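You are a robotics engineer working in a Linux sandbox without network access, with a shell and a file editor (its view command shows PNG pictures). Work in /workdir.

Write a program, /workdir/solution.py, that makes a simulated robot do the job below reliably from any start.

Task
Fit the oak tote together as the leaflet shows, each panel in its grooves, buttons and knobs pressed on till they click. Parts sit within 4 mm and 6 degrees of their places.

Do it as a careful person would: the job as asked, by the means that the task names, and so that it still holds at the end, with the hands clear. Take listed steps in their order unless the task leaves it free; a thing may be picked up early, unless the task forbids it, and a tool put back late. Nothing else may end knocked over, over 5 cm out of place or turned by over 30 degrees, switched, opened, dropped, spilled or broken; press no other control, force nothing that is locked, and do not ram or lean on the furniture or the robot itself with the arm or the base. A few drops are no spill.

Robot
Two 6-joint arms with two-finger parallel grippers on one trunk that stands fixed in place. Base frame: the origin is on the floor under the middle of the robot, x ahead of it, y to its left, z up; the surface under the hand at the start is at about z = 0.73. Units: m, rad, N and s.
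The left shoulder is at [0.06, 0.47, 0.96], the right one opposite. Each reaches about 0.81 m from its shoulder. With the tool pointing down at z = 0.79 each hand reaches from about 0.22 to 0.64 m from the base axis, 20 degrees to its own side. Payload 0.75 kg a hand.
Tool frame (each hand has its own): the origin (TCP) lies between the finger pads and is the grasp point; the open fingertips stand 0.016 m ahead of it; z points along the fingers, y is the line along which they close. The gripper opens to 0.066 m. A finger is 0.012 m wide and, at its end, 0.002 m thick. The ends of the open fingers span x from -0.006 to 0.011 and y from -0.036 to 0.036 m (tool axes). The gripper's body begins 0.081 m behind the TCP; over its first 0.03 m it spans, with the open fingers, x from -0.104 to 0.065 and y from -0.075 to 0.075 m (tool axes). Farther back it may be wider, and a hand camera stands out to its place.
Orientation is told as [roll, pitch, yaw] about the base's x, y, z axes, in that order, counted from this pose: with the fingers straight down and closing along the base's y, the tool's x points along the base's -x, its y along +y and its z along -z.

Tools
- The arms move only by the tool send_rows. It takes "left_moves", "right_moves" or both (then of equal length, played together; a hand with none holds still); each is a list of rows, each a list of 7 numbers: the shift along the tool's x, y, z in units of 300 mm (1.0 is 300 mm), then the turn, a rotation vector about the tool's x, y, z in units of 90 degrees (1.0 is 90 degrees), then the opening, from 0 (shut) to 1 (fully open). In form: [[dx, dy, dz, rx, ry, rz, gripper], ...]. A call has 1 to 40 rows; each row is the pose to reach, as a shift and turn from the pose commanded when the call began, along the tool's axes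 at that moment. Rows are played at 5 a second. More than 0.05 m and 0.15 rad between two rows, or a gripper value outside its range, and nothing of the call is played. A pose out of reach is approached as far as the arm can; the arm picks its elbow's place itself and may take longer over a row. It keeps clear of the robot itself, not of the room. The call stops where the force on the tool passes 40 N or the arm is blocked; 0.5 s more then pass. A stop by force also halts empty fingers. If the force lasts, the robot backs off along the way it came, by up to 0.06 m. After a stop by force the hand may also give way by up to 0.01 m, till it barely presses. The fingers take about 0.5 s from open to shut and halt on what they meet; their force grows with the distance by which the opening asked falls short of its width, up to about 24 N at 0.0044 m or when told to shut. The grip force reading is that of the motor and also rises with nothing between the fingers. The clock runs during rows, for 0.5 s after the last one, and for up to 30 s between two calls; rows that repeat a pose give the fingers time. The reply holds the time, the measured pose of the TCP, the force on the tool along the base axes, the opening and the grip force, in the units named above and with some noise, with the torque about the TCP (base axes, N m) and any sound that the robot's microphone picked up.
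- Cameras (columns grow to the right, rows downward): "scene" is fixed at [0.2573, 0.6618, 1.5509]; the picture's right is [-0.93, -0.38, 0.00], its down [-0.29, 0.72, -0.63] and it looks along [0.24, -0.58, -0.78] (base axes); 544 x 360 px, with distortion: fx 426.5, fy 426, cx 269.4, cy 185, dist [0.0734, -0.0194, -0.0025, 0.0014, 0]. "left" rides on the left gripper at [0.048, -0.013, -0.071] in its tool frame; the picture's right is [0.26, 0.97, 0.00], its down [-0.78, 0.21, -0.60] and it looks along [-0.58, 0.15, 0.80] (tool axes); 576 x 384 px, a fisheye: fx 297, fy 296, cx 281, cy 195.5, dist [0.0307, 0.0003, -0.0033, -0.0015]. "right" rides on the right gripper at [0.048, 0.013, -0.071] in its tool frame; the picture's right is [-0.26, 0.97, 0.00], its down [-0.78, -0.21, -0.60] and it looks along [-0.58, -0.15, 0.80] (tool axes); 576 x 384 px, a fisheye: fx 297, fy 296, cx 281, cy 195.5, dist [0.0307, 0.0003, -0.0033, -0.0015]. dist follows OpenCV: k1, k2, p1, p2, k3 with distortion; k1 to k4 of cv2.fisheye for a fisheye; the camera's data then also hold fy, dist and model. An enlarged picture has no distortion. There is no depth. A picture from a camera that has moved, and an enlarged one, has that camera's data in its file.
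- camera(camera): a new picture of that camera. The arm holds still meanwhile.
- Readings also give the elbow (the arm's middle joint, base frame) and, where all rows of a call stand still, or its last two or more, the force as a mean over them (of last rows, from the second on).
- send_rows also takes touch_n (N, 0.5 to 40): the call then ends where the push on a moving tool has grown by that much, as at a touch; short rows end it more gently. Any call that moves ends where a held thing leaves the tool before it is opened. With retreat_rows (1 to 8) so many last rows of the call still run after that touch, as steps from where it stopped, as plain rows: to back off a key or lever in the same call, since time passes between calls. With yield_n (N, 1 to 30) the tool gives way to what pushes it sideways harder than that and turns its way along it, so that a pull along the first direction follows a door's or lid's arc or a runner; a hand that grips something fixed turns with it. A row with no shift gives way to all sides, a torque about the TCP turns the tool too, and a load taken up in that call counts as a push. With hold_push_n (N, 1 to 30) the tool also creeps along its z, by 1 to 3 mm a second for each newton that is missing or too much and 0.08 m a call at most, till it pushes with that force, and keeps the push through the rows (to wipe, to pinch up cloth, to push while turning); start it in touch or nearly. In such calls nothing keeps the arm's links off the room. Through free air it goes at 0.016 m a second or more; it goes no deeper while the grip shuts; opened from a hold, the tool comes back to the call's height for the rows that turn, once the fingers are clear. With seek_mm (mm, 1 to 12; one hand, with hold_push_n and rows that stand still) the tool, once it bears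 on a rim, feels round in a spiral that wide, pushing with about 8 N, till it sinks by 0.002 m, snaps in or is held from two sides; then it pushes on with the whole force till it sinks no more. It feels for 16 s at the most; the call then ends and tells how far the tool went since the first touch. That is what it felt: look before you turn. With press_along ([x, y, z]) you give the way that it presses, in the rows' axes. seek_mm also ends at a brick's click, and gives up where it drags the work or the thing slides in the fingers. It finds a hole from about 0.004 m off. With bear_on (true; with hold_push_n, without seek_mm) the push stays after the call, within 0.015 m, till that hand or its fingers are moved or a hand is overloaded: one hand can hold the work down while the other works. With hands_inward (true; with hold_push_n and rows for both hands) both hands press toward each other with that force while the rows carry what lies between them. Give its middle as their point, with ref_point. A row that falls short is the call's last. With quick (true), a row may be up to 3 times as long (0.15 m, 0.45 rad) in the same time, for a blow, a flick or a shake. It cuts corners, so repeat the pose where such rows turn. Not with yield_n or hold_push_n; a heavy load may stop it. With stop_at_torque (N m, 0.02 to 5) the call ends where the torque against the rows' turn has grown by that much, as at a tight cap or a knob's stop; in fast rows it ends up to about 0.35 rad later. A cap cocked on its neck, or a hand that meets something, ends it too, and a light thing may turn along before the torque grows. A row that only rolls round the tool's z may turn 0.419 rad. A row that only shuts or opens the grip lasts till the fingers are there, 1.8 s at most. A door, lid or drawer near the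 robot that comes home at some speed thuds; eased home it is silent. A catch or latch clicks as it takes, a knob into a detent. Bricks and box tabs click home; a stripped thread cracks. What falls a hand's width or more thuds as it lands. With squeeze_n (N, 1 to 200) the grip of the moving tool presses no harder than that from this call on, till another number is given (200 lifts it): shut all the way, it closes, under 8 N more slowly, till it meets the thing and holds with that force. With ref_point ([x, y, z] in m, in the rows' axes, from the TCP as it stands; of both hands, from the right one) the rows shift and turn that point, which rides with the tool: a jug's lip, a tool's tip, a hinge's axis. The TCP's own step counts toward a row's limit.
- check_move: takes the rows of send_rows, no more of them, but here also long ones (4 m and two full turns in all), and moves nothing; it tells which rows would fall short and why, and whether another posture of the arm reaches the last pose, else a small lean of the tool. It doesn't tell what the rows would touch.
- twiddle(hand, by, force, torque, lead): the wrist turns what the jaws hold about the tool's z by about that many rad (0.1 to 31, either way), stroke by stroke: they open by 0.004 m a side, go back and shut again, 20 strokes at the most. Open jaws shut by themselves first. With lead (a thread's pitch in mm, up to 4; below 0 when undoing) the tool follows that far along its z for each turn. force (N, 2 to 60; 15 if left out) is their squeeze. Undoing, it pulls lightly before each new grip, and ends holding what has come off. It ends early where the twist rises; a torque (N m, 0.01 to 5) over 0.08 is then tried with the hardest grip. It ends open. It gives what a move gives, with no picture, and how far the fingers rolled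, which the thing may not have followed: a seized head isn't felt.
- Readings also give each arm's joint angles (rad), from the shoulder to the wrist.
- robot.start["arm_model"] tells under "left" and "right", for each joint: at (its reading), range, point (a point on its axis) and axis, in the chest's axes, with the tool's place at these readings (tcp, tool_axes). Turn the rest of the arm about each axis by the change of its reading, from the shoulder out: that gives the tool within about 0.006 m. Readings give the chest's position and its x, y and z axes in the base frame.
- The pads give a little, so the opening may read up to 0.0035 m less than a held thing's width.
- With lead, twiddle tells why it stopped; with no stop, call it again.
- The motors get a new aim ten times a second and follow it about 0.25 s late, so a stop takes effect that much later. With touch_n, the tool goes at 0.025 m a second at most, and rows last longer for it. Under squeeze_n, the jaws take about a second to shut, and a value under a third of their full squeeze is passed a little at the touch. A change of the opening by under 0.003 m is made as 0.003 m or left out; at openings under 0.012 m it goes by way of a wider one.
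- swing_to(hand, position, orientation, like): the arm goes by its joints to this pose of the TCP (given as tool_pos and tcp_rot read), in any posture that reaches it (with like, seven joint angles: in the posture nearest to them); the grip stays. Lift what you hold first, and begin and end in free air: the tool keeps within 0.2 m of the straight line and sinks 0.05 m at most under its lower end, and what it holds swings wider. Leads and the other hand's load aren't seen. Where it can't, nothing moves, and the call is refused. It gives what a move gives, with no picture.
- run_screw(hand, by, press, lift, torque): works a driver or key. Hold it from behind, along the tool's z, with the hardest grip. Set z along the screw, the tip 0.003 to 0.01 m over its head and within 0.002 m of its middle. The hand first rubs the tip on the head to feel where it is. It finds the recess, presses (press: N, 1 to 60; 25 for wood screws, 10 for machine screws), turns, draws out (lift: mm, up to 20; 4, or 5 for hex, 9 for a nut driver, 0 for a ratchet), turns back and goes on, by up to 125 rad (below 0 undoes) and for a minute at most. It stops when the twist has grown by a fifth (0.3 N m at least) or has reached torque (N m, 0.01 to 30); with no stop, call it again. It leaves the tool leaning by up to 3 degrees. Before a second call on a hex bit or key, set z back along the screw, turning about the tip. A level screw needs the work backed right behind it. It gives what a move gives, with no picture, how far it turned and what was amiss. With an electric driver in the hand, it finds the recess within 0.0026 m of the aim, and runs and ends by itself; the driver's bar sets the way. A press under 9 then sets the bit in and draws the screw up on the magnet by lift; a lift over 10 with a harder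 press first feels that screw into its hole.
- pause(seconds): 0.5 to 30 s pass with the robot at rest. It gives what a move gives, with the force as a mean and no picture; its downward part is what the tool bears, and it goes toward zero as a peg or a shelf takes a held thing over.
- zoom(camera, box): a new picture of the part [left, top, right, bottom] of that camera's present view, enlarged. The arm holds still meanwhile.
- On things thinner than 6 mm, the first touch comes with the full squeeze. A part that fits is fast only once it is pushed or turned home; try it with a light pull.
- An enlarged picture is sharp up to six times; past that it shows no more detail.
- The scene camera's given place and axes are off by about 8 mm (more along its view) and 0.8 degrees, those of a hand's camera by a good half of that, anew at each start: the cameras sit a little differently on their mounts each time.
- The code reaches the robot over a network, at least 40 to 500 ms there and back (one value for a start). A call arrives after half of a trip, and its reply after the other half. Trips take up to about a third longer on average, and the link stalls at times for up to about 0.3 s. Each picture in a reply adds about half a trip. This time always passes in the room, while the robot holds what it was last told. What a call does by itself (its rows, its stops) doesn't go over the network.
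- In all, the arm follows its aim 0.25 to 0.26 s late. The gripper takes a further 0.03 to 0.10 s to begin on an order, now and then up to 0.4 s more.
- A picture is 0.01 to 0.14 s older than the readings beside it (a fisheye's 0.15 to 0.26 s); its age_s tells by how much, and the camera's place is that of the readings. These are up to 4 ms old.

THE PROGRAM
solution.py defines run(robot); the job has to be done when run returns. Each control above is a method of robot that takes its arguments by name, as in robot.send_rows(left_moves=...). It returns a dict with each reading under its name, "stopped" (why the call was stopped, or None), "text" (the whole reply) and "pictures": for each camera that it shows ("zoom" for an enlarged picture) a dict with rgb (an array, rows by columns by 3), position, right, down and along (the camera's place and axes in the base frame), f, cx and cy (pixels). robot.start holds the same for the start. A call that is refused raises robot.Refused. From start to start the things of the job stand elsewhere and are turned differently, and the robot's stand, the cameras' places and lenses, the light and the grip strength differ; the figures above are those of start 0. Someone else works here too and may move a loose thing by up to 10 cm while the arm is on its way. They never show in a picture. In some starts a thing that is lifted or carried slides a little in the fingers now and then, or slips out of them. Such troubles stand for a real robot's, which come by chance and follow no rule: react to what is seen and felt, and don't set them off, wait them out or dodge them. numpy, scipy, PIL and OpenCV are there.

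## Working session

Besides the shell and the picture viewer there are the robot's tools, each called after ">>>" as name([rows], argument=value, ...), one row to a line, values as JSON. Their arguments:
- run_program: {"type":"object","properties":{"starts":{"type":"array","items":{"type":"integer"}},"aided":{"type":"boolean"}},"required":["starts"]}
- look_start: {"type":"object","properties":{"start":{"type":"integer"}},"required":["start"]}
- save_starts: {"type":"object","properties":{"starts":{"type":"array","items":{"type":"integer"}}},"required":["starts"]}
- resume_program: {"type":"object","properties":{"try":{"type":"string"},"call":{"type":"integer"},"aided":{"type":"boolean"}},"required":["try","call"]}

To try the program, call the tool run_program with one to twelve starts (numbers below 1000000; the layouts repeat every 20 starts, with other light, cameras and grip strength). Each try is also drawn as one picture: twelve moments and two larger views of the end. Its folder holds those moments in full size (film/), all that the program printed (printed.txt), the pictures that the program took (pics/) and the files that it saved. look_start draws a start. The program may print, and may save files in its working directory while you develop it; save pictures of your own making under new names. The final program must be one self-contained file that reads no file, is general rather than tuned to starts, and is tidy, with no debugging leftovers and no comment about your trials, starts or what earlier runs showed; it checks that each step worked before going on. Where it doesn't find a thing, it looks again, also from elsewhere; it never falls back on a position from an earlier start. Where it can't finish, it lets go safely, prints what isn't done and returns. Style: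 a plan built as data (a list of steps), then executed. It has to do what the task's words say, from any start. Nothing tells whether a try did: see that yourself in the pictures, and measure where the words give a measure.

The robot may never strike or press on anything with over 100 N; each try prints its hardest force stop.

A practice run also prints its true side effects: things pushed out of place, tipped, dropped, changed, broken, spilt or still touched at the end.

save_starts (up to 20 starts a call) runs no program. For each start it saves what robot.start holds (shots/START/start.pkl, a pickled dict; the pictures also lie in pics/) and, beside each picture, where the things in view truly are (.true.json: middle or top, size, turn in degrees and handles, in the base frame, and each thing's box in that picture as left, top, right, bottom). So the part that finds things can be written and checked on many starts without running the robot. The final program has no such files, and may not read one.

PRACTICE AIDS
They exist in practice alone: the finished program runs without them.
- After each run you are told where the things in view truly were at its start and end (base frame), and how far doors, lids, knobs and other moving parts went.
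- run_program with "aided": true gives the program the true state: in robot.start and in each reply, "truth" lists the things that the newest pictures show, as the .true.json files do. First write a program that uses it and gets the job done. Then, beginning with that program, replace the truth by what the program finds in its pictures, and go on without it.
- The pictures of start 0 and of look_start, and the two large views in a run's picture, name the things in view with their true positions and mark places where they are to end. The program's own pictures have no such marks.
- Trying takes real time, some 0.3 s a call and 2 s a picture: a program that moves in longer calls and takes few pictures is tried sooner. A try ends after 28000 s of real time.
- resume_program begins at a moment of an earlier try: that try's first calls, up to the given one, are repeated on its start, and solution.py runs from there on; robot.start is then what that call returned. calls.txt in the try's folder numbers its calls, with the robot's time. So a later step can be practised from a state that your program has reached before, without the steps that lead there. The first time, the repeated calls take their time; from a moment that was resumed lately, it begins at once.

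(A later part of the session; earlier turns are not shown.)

View /workdir/tmp/a.png

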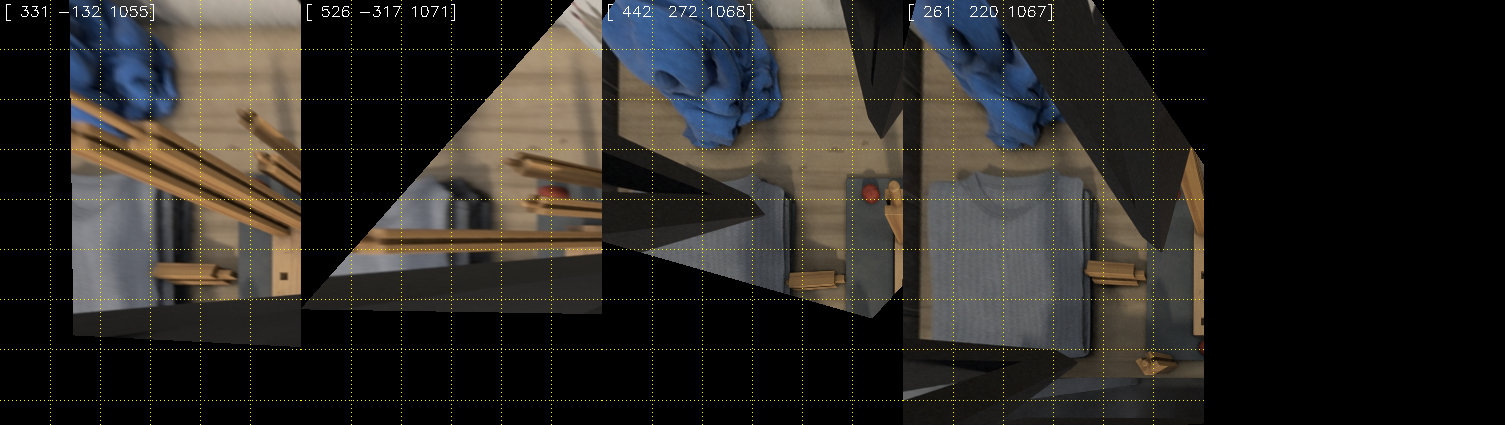

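```bash
cd /workdir; grep -v -e 'hold v0' -e CHECKPOINT runs/026_start19/out.txt | sed -n '80,137p;220,300p' | cut -c1-190
```

```text
STEP 5 near right post
[253 t520 cpu41] sight corner post [-0.1 -0.2 -0.8] 1deg tilt 0 0.53 v[54, 55, 56]
[253 t520 cpu41] pick left corner post [654. 134. 754.] p[ 0.  0. 55.] az180 t55   room 0.12
  see v57 [-0.5  0.   0.3  0.  -0.1  0.2] 0.59/68
  shut [ 0.2  0.7  0.1  0.1 -0.1 -0. ] F[-14.1, 4.7, 4.5] gap 45.0
  hold v58 [ 0.2 -0.1 -0.6 -0.2  0.2 -1.1] 0.50/49 gap 25.0
[260 t535 cpu41] set down left at [349. -58. 755.]  
  hold v59 [ 0.1 -0.  -0.6 -0.  -0.2 -0.1] 0.51/49 gap 25.0
  let go at [348.7 -60.6 756.8] [-0.4 -0. ] F[-5.5, 7.2, 6.5] gap 25.0
[276 t573 cpu42] sight corner post [1.6 0.6 0.6] 2deg tilt 0 0.48 v[60, 61, 62]
[276 t573 cpu42] pick right corner post [350. -60. 756.] p[ 0.  0. 35.] az0 t25   room 0.31
  see v63 [-1.4  0.2  0.3  0.3  0.5  1.5] 0.46/38
  shut [-0.8  0.4 -0.1 -0.1  0.1  0.2] F[-5.1, -5.9, 4.1] gap 45.0
  hold v64 [ 1.3  0.6  0.6  0.8  0.9 -1.4] 0.53/34 gap 25.4
[283 t588 cpu43] fit right p[ 1. -1. 36.] az2 t26 drop 0 room 0.24
  look v[65, 66] miss [-0.1 -0.3 10.9] rot [0.6 0.2 0.7] sc [53 52 55 51] tote [ 0.7  0.7 -0.4] F[0.9, 1.7, 3.7] gap 25.4
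  edged 1 [0.6 0.5 2.3] [ 0.6  0.5  2.3  0.5  0.3 -0.4] F[-6.4, -5.4, 0.0] gap 25.4
  plunged 3 [ 2.7 -0.  -0.1] F[-8.6, -5.5, 15.0] gap 25.4
  look v[67, 68] miss [ 2.4 -0.7  1. ] rot [-0.5  1.4  1. ] sc [57 64 54 44] tote [ 0.2  0.1 -1.2] F[-8.6, -5.5, 15.0] gap 25.4
  look v[69, 70] miss [ 0.8 -0.7  8.5] rot [-0.1  0.2  0.1] sc [61 64 54 45] tote [-0.   0.  -0.8] F[7.5, 6.9, -5.3] gap 25.4
  edged 7 [ 1.  -0.1  2.6] [ 1.  -0.1  2.6  0.6  0.5 -0.8] F[-3.6, -3.6, -2.5] gap 25.2
  plunged 3 [ 2.2 -0.2 -0.5] F[-8.5, -6.4, 15.1] gap 25.2
  look v[71, 72] miss [ 1.8 -0.3  1. ] rot [-0.1  1.5 -0.2] sc [66 68 55 42] tote [ 0.4 -0.3 -1.4] F[-8.5, -6.4, 15.1] gap 25.2
  look v[73, 74] miss [0.7 0.5 8.1] rot [0.1 0.1 0.1] sc [55 67 54 47] tote [-0.   0.3 -0.9] F[7.4, 7.8, -4.2] gap 25.2
  edged 0 [0.6 0.5 3.7] [ 0.6  0.5  3.7  0.1 -0.2 -0.1] F[1.1, 2.0, 3.7] gap 25.2
  plunged 3 [-2.1  0.4 -7.5] F[-2.8, -2.8, 2.9] gap 25.2
  look v[75, 76] miss [ 0.   1.  -6.3] rot [ 0.3 -1.  -0.5] sc [62 65 55 43] tote [ 0.2 -0.1 -0.7] F[-2.8, -2.8, 2.9] gap 25.2
  seated 1 [-0.9  1.6  0.5] F[-7.9, -4.2, 3.5] gap 25.2
  let go at [ 467.2 -207.2  758.6] [0.2 0.1] F[-7.9, -4.2, 3.5] gap 25.2
[326 t640 cpu46] measure [ 0.1  0.1  0.4  0.1  0.3 -1.9] 0.48 v[77, 78] 
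STEP 6 far left panel
[326 t640 cpu47] pick right panel [ 563. -334.  779.] p[ 0.  0. 25.] az0 t0   room 0.43
   !! call 327 stopped in row 8 (right hand): the held thing left the tool; the commanded pose is now the measured one ['stopped in row 8 (right hand): the held thing left the tool; the comm
PRINT [327 t646 cpu47] far left panel: the right hand was stopped: stopped in row 8 (right hand): the held thing left the tool; the commanded pose is now the measured one
   !! call 328 None ['heard: thud']
[333 t661 cpu50] sight panel [ 0.5  0.9 -0.7] 0deg tilt 0 0.44 v[79, 80, 81]
[333 t661 cpu53] pick right panel [ 426. -332.  778.] p[-14.   0.  25.] az0 t0   room 0.59
  see v82 [ 0.4  0.7 -0.6  0.1 -0.   0.2] 0.52/15
  shut [ 0.4 -1.   0.5  0.1 -0.1  0.2] F[2.7, 1.0, 3.7] gap 24.7
  hold v83 [ 0.8  0.1 -0.4  0.3 -0.9 -0.4] 0.58/14 gap 4.9
[340 t678 cpu53] hand over from right p[40.  0. 25.] az180 t65 at [295. -96. 886.]
  see v84 [ 1.2 -1.4  1.3 -0.1  0.  -0.8] 0.66/17
  shut [ 0.3  0.7  0.1  0.3 -0.1  0.1] F[-4.0, 11.8, 0.5] gap 24.3
  let go at [294.5 -95.6 885.9] [21.  26.8] F[0.7, -0.6, 1.2] gap 4.9
  hold v85 [ 0.8 -0.3 -0.9 -0.1  0.9 -0. ] 0.63/14 gap 4.9
[351 t708 cpu54] fit left p[ 0. 39. 25.] az-90 t66 drop 44 room -0.01
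  look v[86, 87] miss [-0.2 -5.1  7.9] [ 0.8 -3.1 75.6] rot [-0.3  0.4  1.3] sc [31 57  0 78 23 62 61 62] tote [ 1.7 -0.8 -0.5] F[-3.0, 2.6, 0.1] gap 4.9
  look v[88, 89] miss [-0.  -0.4  7.9] [ 0.6 -0.2 76.4] rot [-0.2 -0.1  0.1] sc [21 62  0 77 28 65 61 65] tote [-0.4 -0.3 -0.3] F[-11.7, 5.4, 0.7] gap 4.9
  edged 9 [ 1.1  0.8 -8.2] [ 1.7  2.5 60.7] [-0.8  1.2 -8.2  0.4  2.3  1.1] F[-2.6, 0.8, -4.2] gap 4.9
  plunged 1 [  1.5   0.6 -13.3] [ 2.1  2.3 56.1] F[10.3, -5.6, 0.5] gap 4.9
  look v[90, 91] miss [  1.5  -0.1 -13.4] [ 1.8  1.3 56.3] rot [ 2.4 -0.7  0.9] sc [12 62  0 67 40 62 60 52] tote [-1.3  0.4 -0.2] F[10.3, -5.6, 0.5] gap 4.9
  look v[92, 93] miss [  0.    0.3 -65.6] [ 0.2 -0.3  2.7] rot [ 0.4  0.  -0.4] sc [16 59 56 65 60 59 53 68] tote [-0.4  0.1 -0. ] F[9.9, -4.6, 0.2] gap 4.9
  edged 0 [ -0.5   0.  -70. ] [-0.3  0.3 -1.7] [-0.3 -0.3 -1.7 -0.   0.4  0.1] F[4.6, -2.7, -0.9] gap 4.9
  plunged 1 [  0.2   0.9 -74.8] [ 0.4  1.2 -6.4] F[5.3, -2.2, -1.1] gap 4.9
  look v[94, 95] miss [ -0.2   0.6 -74.9] [ 0.2  0.5 -6.7] rot [ 0.5  0.  -0.1] sc [13 65 59 65 62 59 54 76] tote [ 0.2 -0.2 -0.3] F[5.3, -2.2, -1.1] gap 4.9
  seated 1 [-1.1  0.6 48.4] [-0.7  0.7 47.9] F[-5.6, 3.3, 2.5] gap 4.9
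  let go at [584.2 -37.2 842.1] [-0.2 -0.2] F[-5.6, 3.3, 2.5] gap 4.9
[385 t755 cpu57] measure [-1.5 -0.2  0.4 -0.1  0.6 -0.3] 0.62 v[96, 97] 
STEP 12 far left button
[601 t1143 cpu92] sight button [-0.3  0.6 -0.7] 1deg tilt 23 0.76 v[152, 153, 154]
[601 t1143 cpu93] pick left button [479. 314. 736.] p[ 0.  0. 12.] az-30 t40   room 0.46
  see v155 [-0.1 -0.4  0.  -0.6  0.4 -0.6] 0.76/17
  shut [-0.4 -1.1  0.4 -0.2  0.1  0. ] F[0.5, -0.9, 4.1] gap 50.8
  hold v156 [ 0.8 -0.  -1.5  1.3 -0.5 -1. ] 0.53/12 gap 30.1
[608 t1156 cpu93] fit left p[ 0. -0. 12.] az-43 t39 drop 0 room 0.27
  look v[157, 158] miss [ 4.2  0.1 13. ] rot [-0.6 -0.7  0.3] sc [49 54 70 48 48 89] tote [ 0.4 -0.1 -0.2] F[-6.4, 4.7, 1.5] gap 30.1
  edged 8 [ 0.4 -0.3  2.1] [ 0.4 -0.3  2.1  0.2 -0.1  1.1] F[1.0, -0.1, -0.7] gap 30.1
  plunged 3 [ 1.2 -1.  -1.6] F[2.0, -0.8, 7.6] gap 30.1
  look v[159, 160] miss [ 0.7 -0.2 -2.4] rot [-0.2  0.   1.1] sc [45 45 65 50 52 84] tote [-0.1 -0.3  0. ] F[2.0, -0.8, 7.6] gap 30.1
   !! call 631 None ['heard: snap']
  bore -0.5,-0.1,7.9:-2 -1.0,-0.1,7.4:-0 -1.2,-0.1,7.1:1 -3.2,1.1,1.1:-1*
  let go at [583.1  21.7 831.6] [0.3 0.8] F[5.1, -4.6, 0.2] gap 30.1
[637 t1196 cpu95] measure [ 0.8 -0.6  0.8 -0.2 -0.9 -0.4] 0.68 v[161, 162] clicked
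STEP 13 far right button
[643 t1218 cpu103] sight button [-0.1  0.4 -1.2] 2deg tilt 27 0.75 v[163, 164, 165]
[643 t1218 cpu105] pick left button [565. 310. 737.] p[ 0.  0. 12.] az150 t10   room 0.29
  see v166 [-0.2  0.8 -0.1 -0.1  0.5 -1.2] 0.75/18
  shut [ 1.1  0.2  0.7  0.2 -0.3 -0.1] F[-8.9, 1.1, 3.7] gap 50.9
  hold v167 [-2.1 -0.1 -1.8 -1.1  0.   0. ] 0.65/15 gap 30.8
[650 t1235 cpu106] set down left at [359. -21. 745.]  lean
  hold v168 [ 0.  -0.1  0.1 -0.9  0.2  0.2] 0.73/17 gap 30.8
  let go at [359.7 -23.  745.9] [-22.3  -0.5] F[0.1, -0.5, 4.5] gap 30.6
[667 t1275 cpu107] sight button [ 1.1 -1.1  0.5] 1deg tilt 1 0.49 v[169, 170, 171]
[667 t1275 cpu108] pick right button [361. -22. 740.] p[ 0.  0. 12.] az-150 t10   room 0.26
  see v172 [ 0.2  0.5  0.8  0.3  0.1 -0.3] 0.84/20
  shut [-0.7 -1.3 -1.3 -0.2  0.5  0.4] F[-3.0, -3.4, 3.2] gap 50.8
  hold v173 [-0.  -0.   0.7 -0.2 -0.5  0. ] 0.74/17 gap 29.9
[674 t1291 cpu109] fit right p[-0. -0. 12.] az46 t10 drop 0 room 0.35
  look v[174, 175] miss [ 2.1 -1.1 11.8] rot [ 0.4 -0.6 -0.2] sc [50 47 77 45 49 88] tote [0.2 0.8 0.3] F[3.6, 1.3, 4.0] gap 30.1
  edged 3 [0.5 0.6 3.6] [ 0.5  0.6  3.6 -0.3 -0.3  0.2] F[0.5, -0.9, 2.8] gap 30.1
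  plunged 3 [ 0.6  0.5 -3.5] F[-13.8, -6.9, 6.4] gap 30.1
  look v[176, 177] miss [ 0.3  0.4 -2.9] rot [-0.5 -0.1  0.1] sc [54 51 80 44 38 81] tote [0.1 0.2 0.5] F[-13.8, -6.9, 6.4] gap 30.1
   !! call 690 None ['heard: snap']
  bore -1.5,0.1,0.8:-5 -0.2,1.3,-0.4:5*
  let go at [ 584.7 -206.6  833.5] [-0.4  0.1] F[-4.3, -2.9, 0.8] gap 30.1
[696 t1324 cpu111] measure [ 1.1  0.2  0.5  0.2 -0.4  0.2] 0.71 v[178, 179] clicked
STEP 14 near left button
[702 t1339 cpu112] sight button [ 0.  -0.3 -0.5] 1deg tilt 0 0.76 v[180, 181, 182]
[702 t1339 cpu113] pick left button [414. 266. 739.] p[ 0.  0. 12.] az90 t10   room 0.58
  see v183 [-0.4 -0.5  0.5  0.   0.2 -0.3] 0.83/20
  shut [ 0.9 -0.1  0.8 -0.  -0.2  0.1] F[1.1, -1.0, 4.1] gap 50.6
  hold v184 [ 0.5 -0.  -2.2 -0.6  0.5  0.1] 0.77/18 gap 30.8
[709 t1353 cpu114] fit left p[ 1. -0. 11.] az-50 t10 drop 0 room 0.26
  look v[185, 186] miss [3.6 1.1 6.1] rot [-0.4 -0.2 -0.4] sc [51 55 71 35 55 79] tote [-1.2 -1.6  0.7] F[4.0, -4.2, 2.5] gap 30.8
  edged 4 [-0.1 -0.5  0.7] [-0.1 -0.5  0.7  0.8  0.2  0.4] F[-13.1, 13.8, -1.0] gap 30.8
  plunged 3 [ 0.6 -0.7 -1.4] F[-1.4, 1.4, 8.1] gap 30.8
  look v[187, 188] miss [ 0.8 -0.3 -2. ] rot [0.6 0.2 0.7] sc [49 58 70 34 46 78] tote [0.5 0.2 0.3] F[-1.4, 1.4, 8.1] gap 30.8
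  look v[189, 190] miss [1.6 1.6 4.1] rot [1.4 1.4 0.2] sc [51 61 71 35 49 76] tote [-0.  -0.1  0.5] F[8.5, -9.3, -3.9] gap 30.8
  edged 3 [ 0.2 -0.   1.8] [ 0.2 -0.   1.8 -0.3 -0.2  0.2] F[-0.6, -0.5, -2.7] gap 30.8
  plunged 3 [-1.   0.2 -4.3] F[-1.6, 2.2, 2.8] gap 30.8
  look v[191, 192] miss [-0.2  0.2 -4.8] rot [0.5 0.5 0.1] sc [53 55 72 36 55 84] tote [-0.1 -0.2  0.2] F[-1.6, 2.2, 2.8] gap 30.8
   !! call 737 None ['heard: snap']
  bore -1.4,-0.7,1.5:1*
  let go at [467.4  22.1 831.9] [0.3 0.3] F[1.7, -2.2, -1.9] gap 30.8
[743 t1398 cpu116] measure [ 0.  -0.3  0.7 -0.9  0.   0.1] 0.75 v[193, 194] clicked
STEP 15 near right button
[749 t1416 cpu121] sight button [-0.3 -0.  -0.7] 2deg tilt 1 0.65 v[195, 196, 197]
[749 t1416 cpu123] pick left button [660. 205. 738.] p[ 0.  0. 12.] az-45 t40  ^ room 0.20
  see v198 [-0.7  0.1  0.6  1.2  0.5 -0.3] 0.77/18
  shut [ 0.4  0.1  1.1  0.1 -0.1 -0.1] F[-12.3, 4.2, 3.9] gap 49.7
  hold v199 [-0.1  0.  -1.   0.4 -0.3 -0.2] 0.76/17 gap 30.4
[756 t1432 cpu125] set down left at [349. -58. 739.]  
  hold v200 [ 0.1  0.   0.1  0.1  0.1 -0.1] 0.71/16 gap 30.4
  let go at [349.1 -61.  740.5] [-0.2 -0.3] F[-0.5, 0.2, 5.2] gap 30.4
[772 t1471 cpu126] sight button [2.3 1.8 0.3] 22deg tilt 0 0.71 v[201, 202, 203]
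[772 t1471 cpu128] pick right button [351. -59. 740.] p[ 0.  0. 12.] az0 t0   room 0.39
  see v204 [-0.3  0.2  0.6 -0.1 -0.1 -0.5] 0.86/20
  shut [-0.4 -2.9 -2.4 -0.7  0.1 -0.4] F[-4.3, -5.9, 2.5] gap 50.9
  hold v205 [ 0.7  0.4 -0.6 -0.7 -0.1 -0.3] 0.73/15 gap 29.5
[779 t1484 cpu129] fit right p[ 2. -1.  9.] az6 t1 drop 0 room 0.62
  look v[206, 207] miss [ 0.2  0.3 12. ] rot [-0.2 -0.1  0. ] sc [55 13 74 40 10 57] tote [ 0.4  0.9 -0.4] F[1.8, 2.3, 3.3] gap 29.5
  edged 0 [ 0.7 -0.   3.2] [ 0.7 -0.   3.2 -0.2 -0.1  0.1] F[0.9, 1.6, 3.2] gap 29.5
  plunged 1 [-0.3 -0.6 -4.6] F[-2.8, -2.0, 1.3] gap 29.5
  look v[208, 209] miss [-0.3 -0.1 -4.4] rot [0.3 1.5 0.2] sc [58 17 72 42 11 72] tote [-0.1  0.2 -0.2] F[-2.8, -2.0, 1.3] gap 29.5
  bore -0.3,-1.6,-0.3:3 0.6,-2.0,-1.4:4 0.6,-2.0,-1.7:8 0.2,-2.0,-1.9:9 0.1,-1.9,-1.9:9 0.1,-2.0,-2.0:11 0.0,-1.9,-2.1:13
  let go at [ 469.2 -209.4  828.2] [ 0.1 -0.6] F[3.8, 3.4, 0.1] gap 29.0
[801 t1519 cpu131] measure None 0.12 v[210, 211] 
PRINT [801 t1519 cpu131] near right button: the button is not in its place
[816 t1558 cpu135] sight button [-0.2  0.5  1. ] 4deg tilt 1 0.54 v[212, 213, 214]
```

```bash
cd /workdir; export OMP_NUM_THREADS=1 OPENBLAS_NUM_THREADS=1; sed -n 1,279p src/c_fit.py | grep -n -A22 -e '^def hidden' -e '^def sample' -e '^def in_view' | head -80; grep -n "TRUTH" x_truth.py | cut -c1-300
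```

```text
93:def hidden(eye, pts, solids, slack=0.4 * MM):
94-    """Which points are hidden from the eye by these (shape, pose) pairs."""
95-    out = np.zeros(len(pts), bool)
96-    for shape, T in solids:
97-        Ti = inv(T)
98-        o = apply(Ti, eye)
99-        d = apply(Ti, pts) - o
100-        d[np.abs(d) < 1e-9] = 1e-9
101-        if len(shape.cores):
102-            t0 = (shape.cores[:, 0] + slack - o)[:, None] / d
103-            t1 = (shape.cores[:, 1] - slack - o)[:, None] / d
104-            enter, leave = np.minimum(t0, t1).max(2), np.maximum(t0, t1).min(2)
105-            out |= ((enter < leave) & (enter < 1) & (leave > 0)).any(0)
106-        for planes in shape.hulls:
107-            rate = d @ planes[:, :3].T
108-            t = -(planes[:, :3] @ o + planes[:, 3] + slack) / np.where(np.abs(rate) < 1e-12, 1e-12, rate)
109-            enter, leave = np.where(rate < 0, t, -1).max(1), np.where(rate < 0, 9, t).min(1)
110-            out |= (enter < leave) & (enter < 1) & (leave > 0)
111-    return out
112-
113-
114:def in_view(pic, solids):
115-    """The solids that may show in the picture."""
116-    Ti, out = inv(pic.T), []
117-    for shape, T in solids:
118-        if len(shape.extent):
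119-            C = apply(Ti @ T, shape.extent)
120-            uv = pic.pixels(C)
121-            if (C[:, 2] > 0).any() and (uv.max(0) > 0).all() and (uv.min(0) < (pic.w, pic.h)).all():
122-                out.append((shape, T))
123-    return out
124-
125-
126:def sample(image, uv):
127-    flat = uv.reshape(len(uv), -1, 2).astype(np.float32)
128-    out = cv2.remap(image, flat, None, cv2.INTER_LINEAR, borderMode=cv2.BORDER_REPLICATE)
129-    return out.reshape(uv.shape[:-1] + image.shape[2:])
130-
131-
132-def edge_points(pic, movers, solids, limit):
133-    """Visible edge points of the movers: place, pixel, normal in the picture, line number."""
134-    eye = pic.T[:3, 3]
135-    parts = []
136-    for k, (shape, T) in enumerate(movers):
137-        P, D, ids = shape.edges(apply(inv(T), eye))
138-        parts.append((apply(T, P), D @ T[:3, :3].T, ids + 1000 * k))
139-    P, D, ids = (np.concatenate(x) for x in zip(*parts))
140-    C = apply(inv(pic.T), P)
141-    uv = pic.pixels(C)
142-    step = pic.project(P + D * 1e-4) - uv
143-    size = np.linalg.norm(step, axis=1) * np.linalg.norm(C, axis=1) / pic.f[0] / 1e-4
144-    keep = np.flatnonzero((C[:, 2] > 0.015) & pic.inside(uv, 5) & (size > 0.2))
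145-    cells = np.floor(uv[keep] / 3).astype(int) @ [1, 1000] + ids[keep] * 1000000
146-    keep = keep[np.sort(np.unique(cells, return_index=True)[1])]
147-    keep = keep[~hidden(eye, P[keep], movers)]
148-    keep = keep[~hidden(eye, P[keep], solids + [(s, pic.T @ T) for s, T in pic.screens])]
1:TRUTH={0: [('corner post', 0.591, 0.397, 0.787, -169.0), ('corner post', 0.593, 0.229, 0.787, 108.0), ('corner post', 0.356, 0.16, 0.787, -177.0), ('corner post', 0.533, 0.177, 0.787, -68.0), ('tall post', 0.52, 0.225, 0.835, -90.0), ('tall post', 0.52, 0.291, 0.835, -90.0), ('panel', 0.335, -0.23
```

```bash
cd /workdir; ls; wc -l src/*.py
```

```text
__pycache__
ba.py
bak
cfg.json
dev.py
e1.py
load.py
mk.sh
o.sh
off.py
old
pics
rs.sh
runs
shots
solution.py
src
start0
t_b1.py
t_b2.py
t_d1.py
t_d2.py
t_d3.py
t_d4.py
t_dry.py
t_f.py
t_feas.py
t_g.py
t_h.py
t_l.py
t_map.py
t_p1.py
t_s.py
t_v.py
t_v2.py
t_why.py
tmp
vs.py
x_cal.py
x_com.py
x_dbg.py
x_e1.py
x_e2.py
x_hooks.py
x_run.py
x_truth.py
   201 src/a_geom.py
   112 src/b_kin.py
   279 src/c_fit.py
   156 src/d_kit.py
   257 src/e_arm.py
   195 src/f_room.py
    97 src/g_find.py
   104 src/g_plan_view.py
   183 src/g_search.py
   242 src/h_plan.py
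   154 src/i_hands.py
   409 src/j_job.py
  2389 total
```

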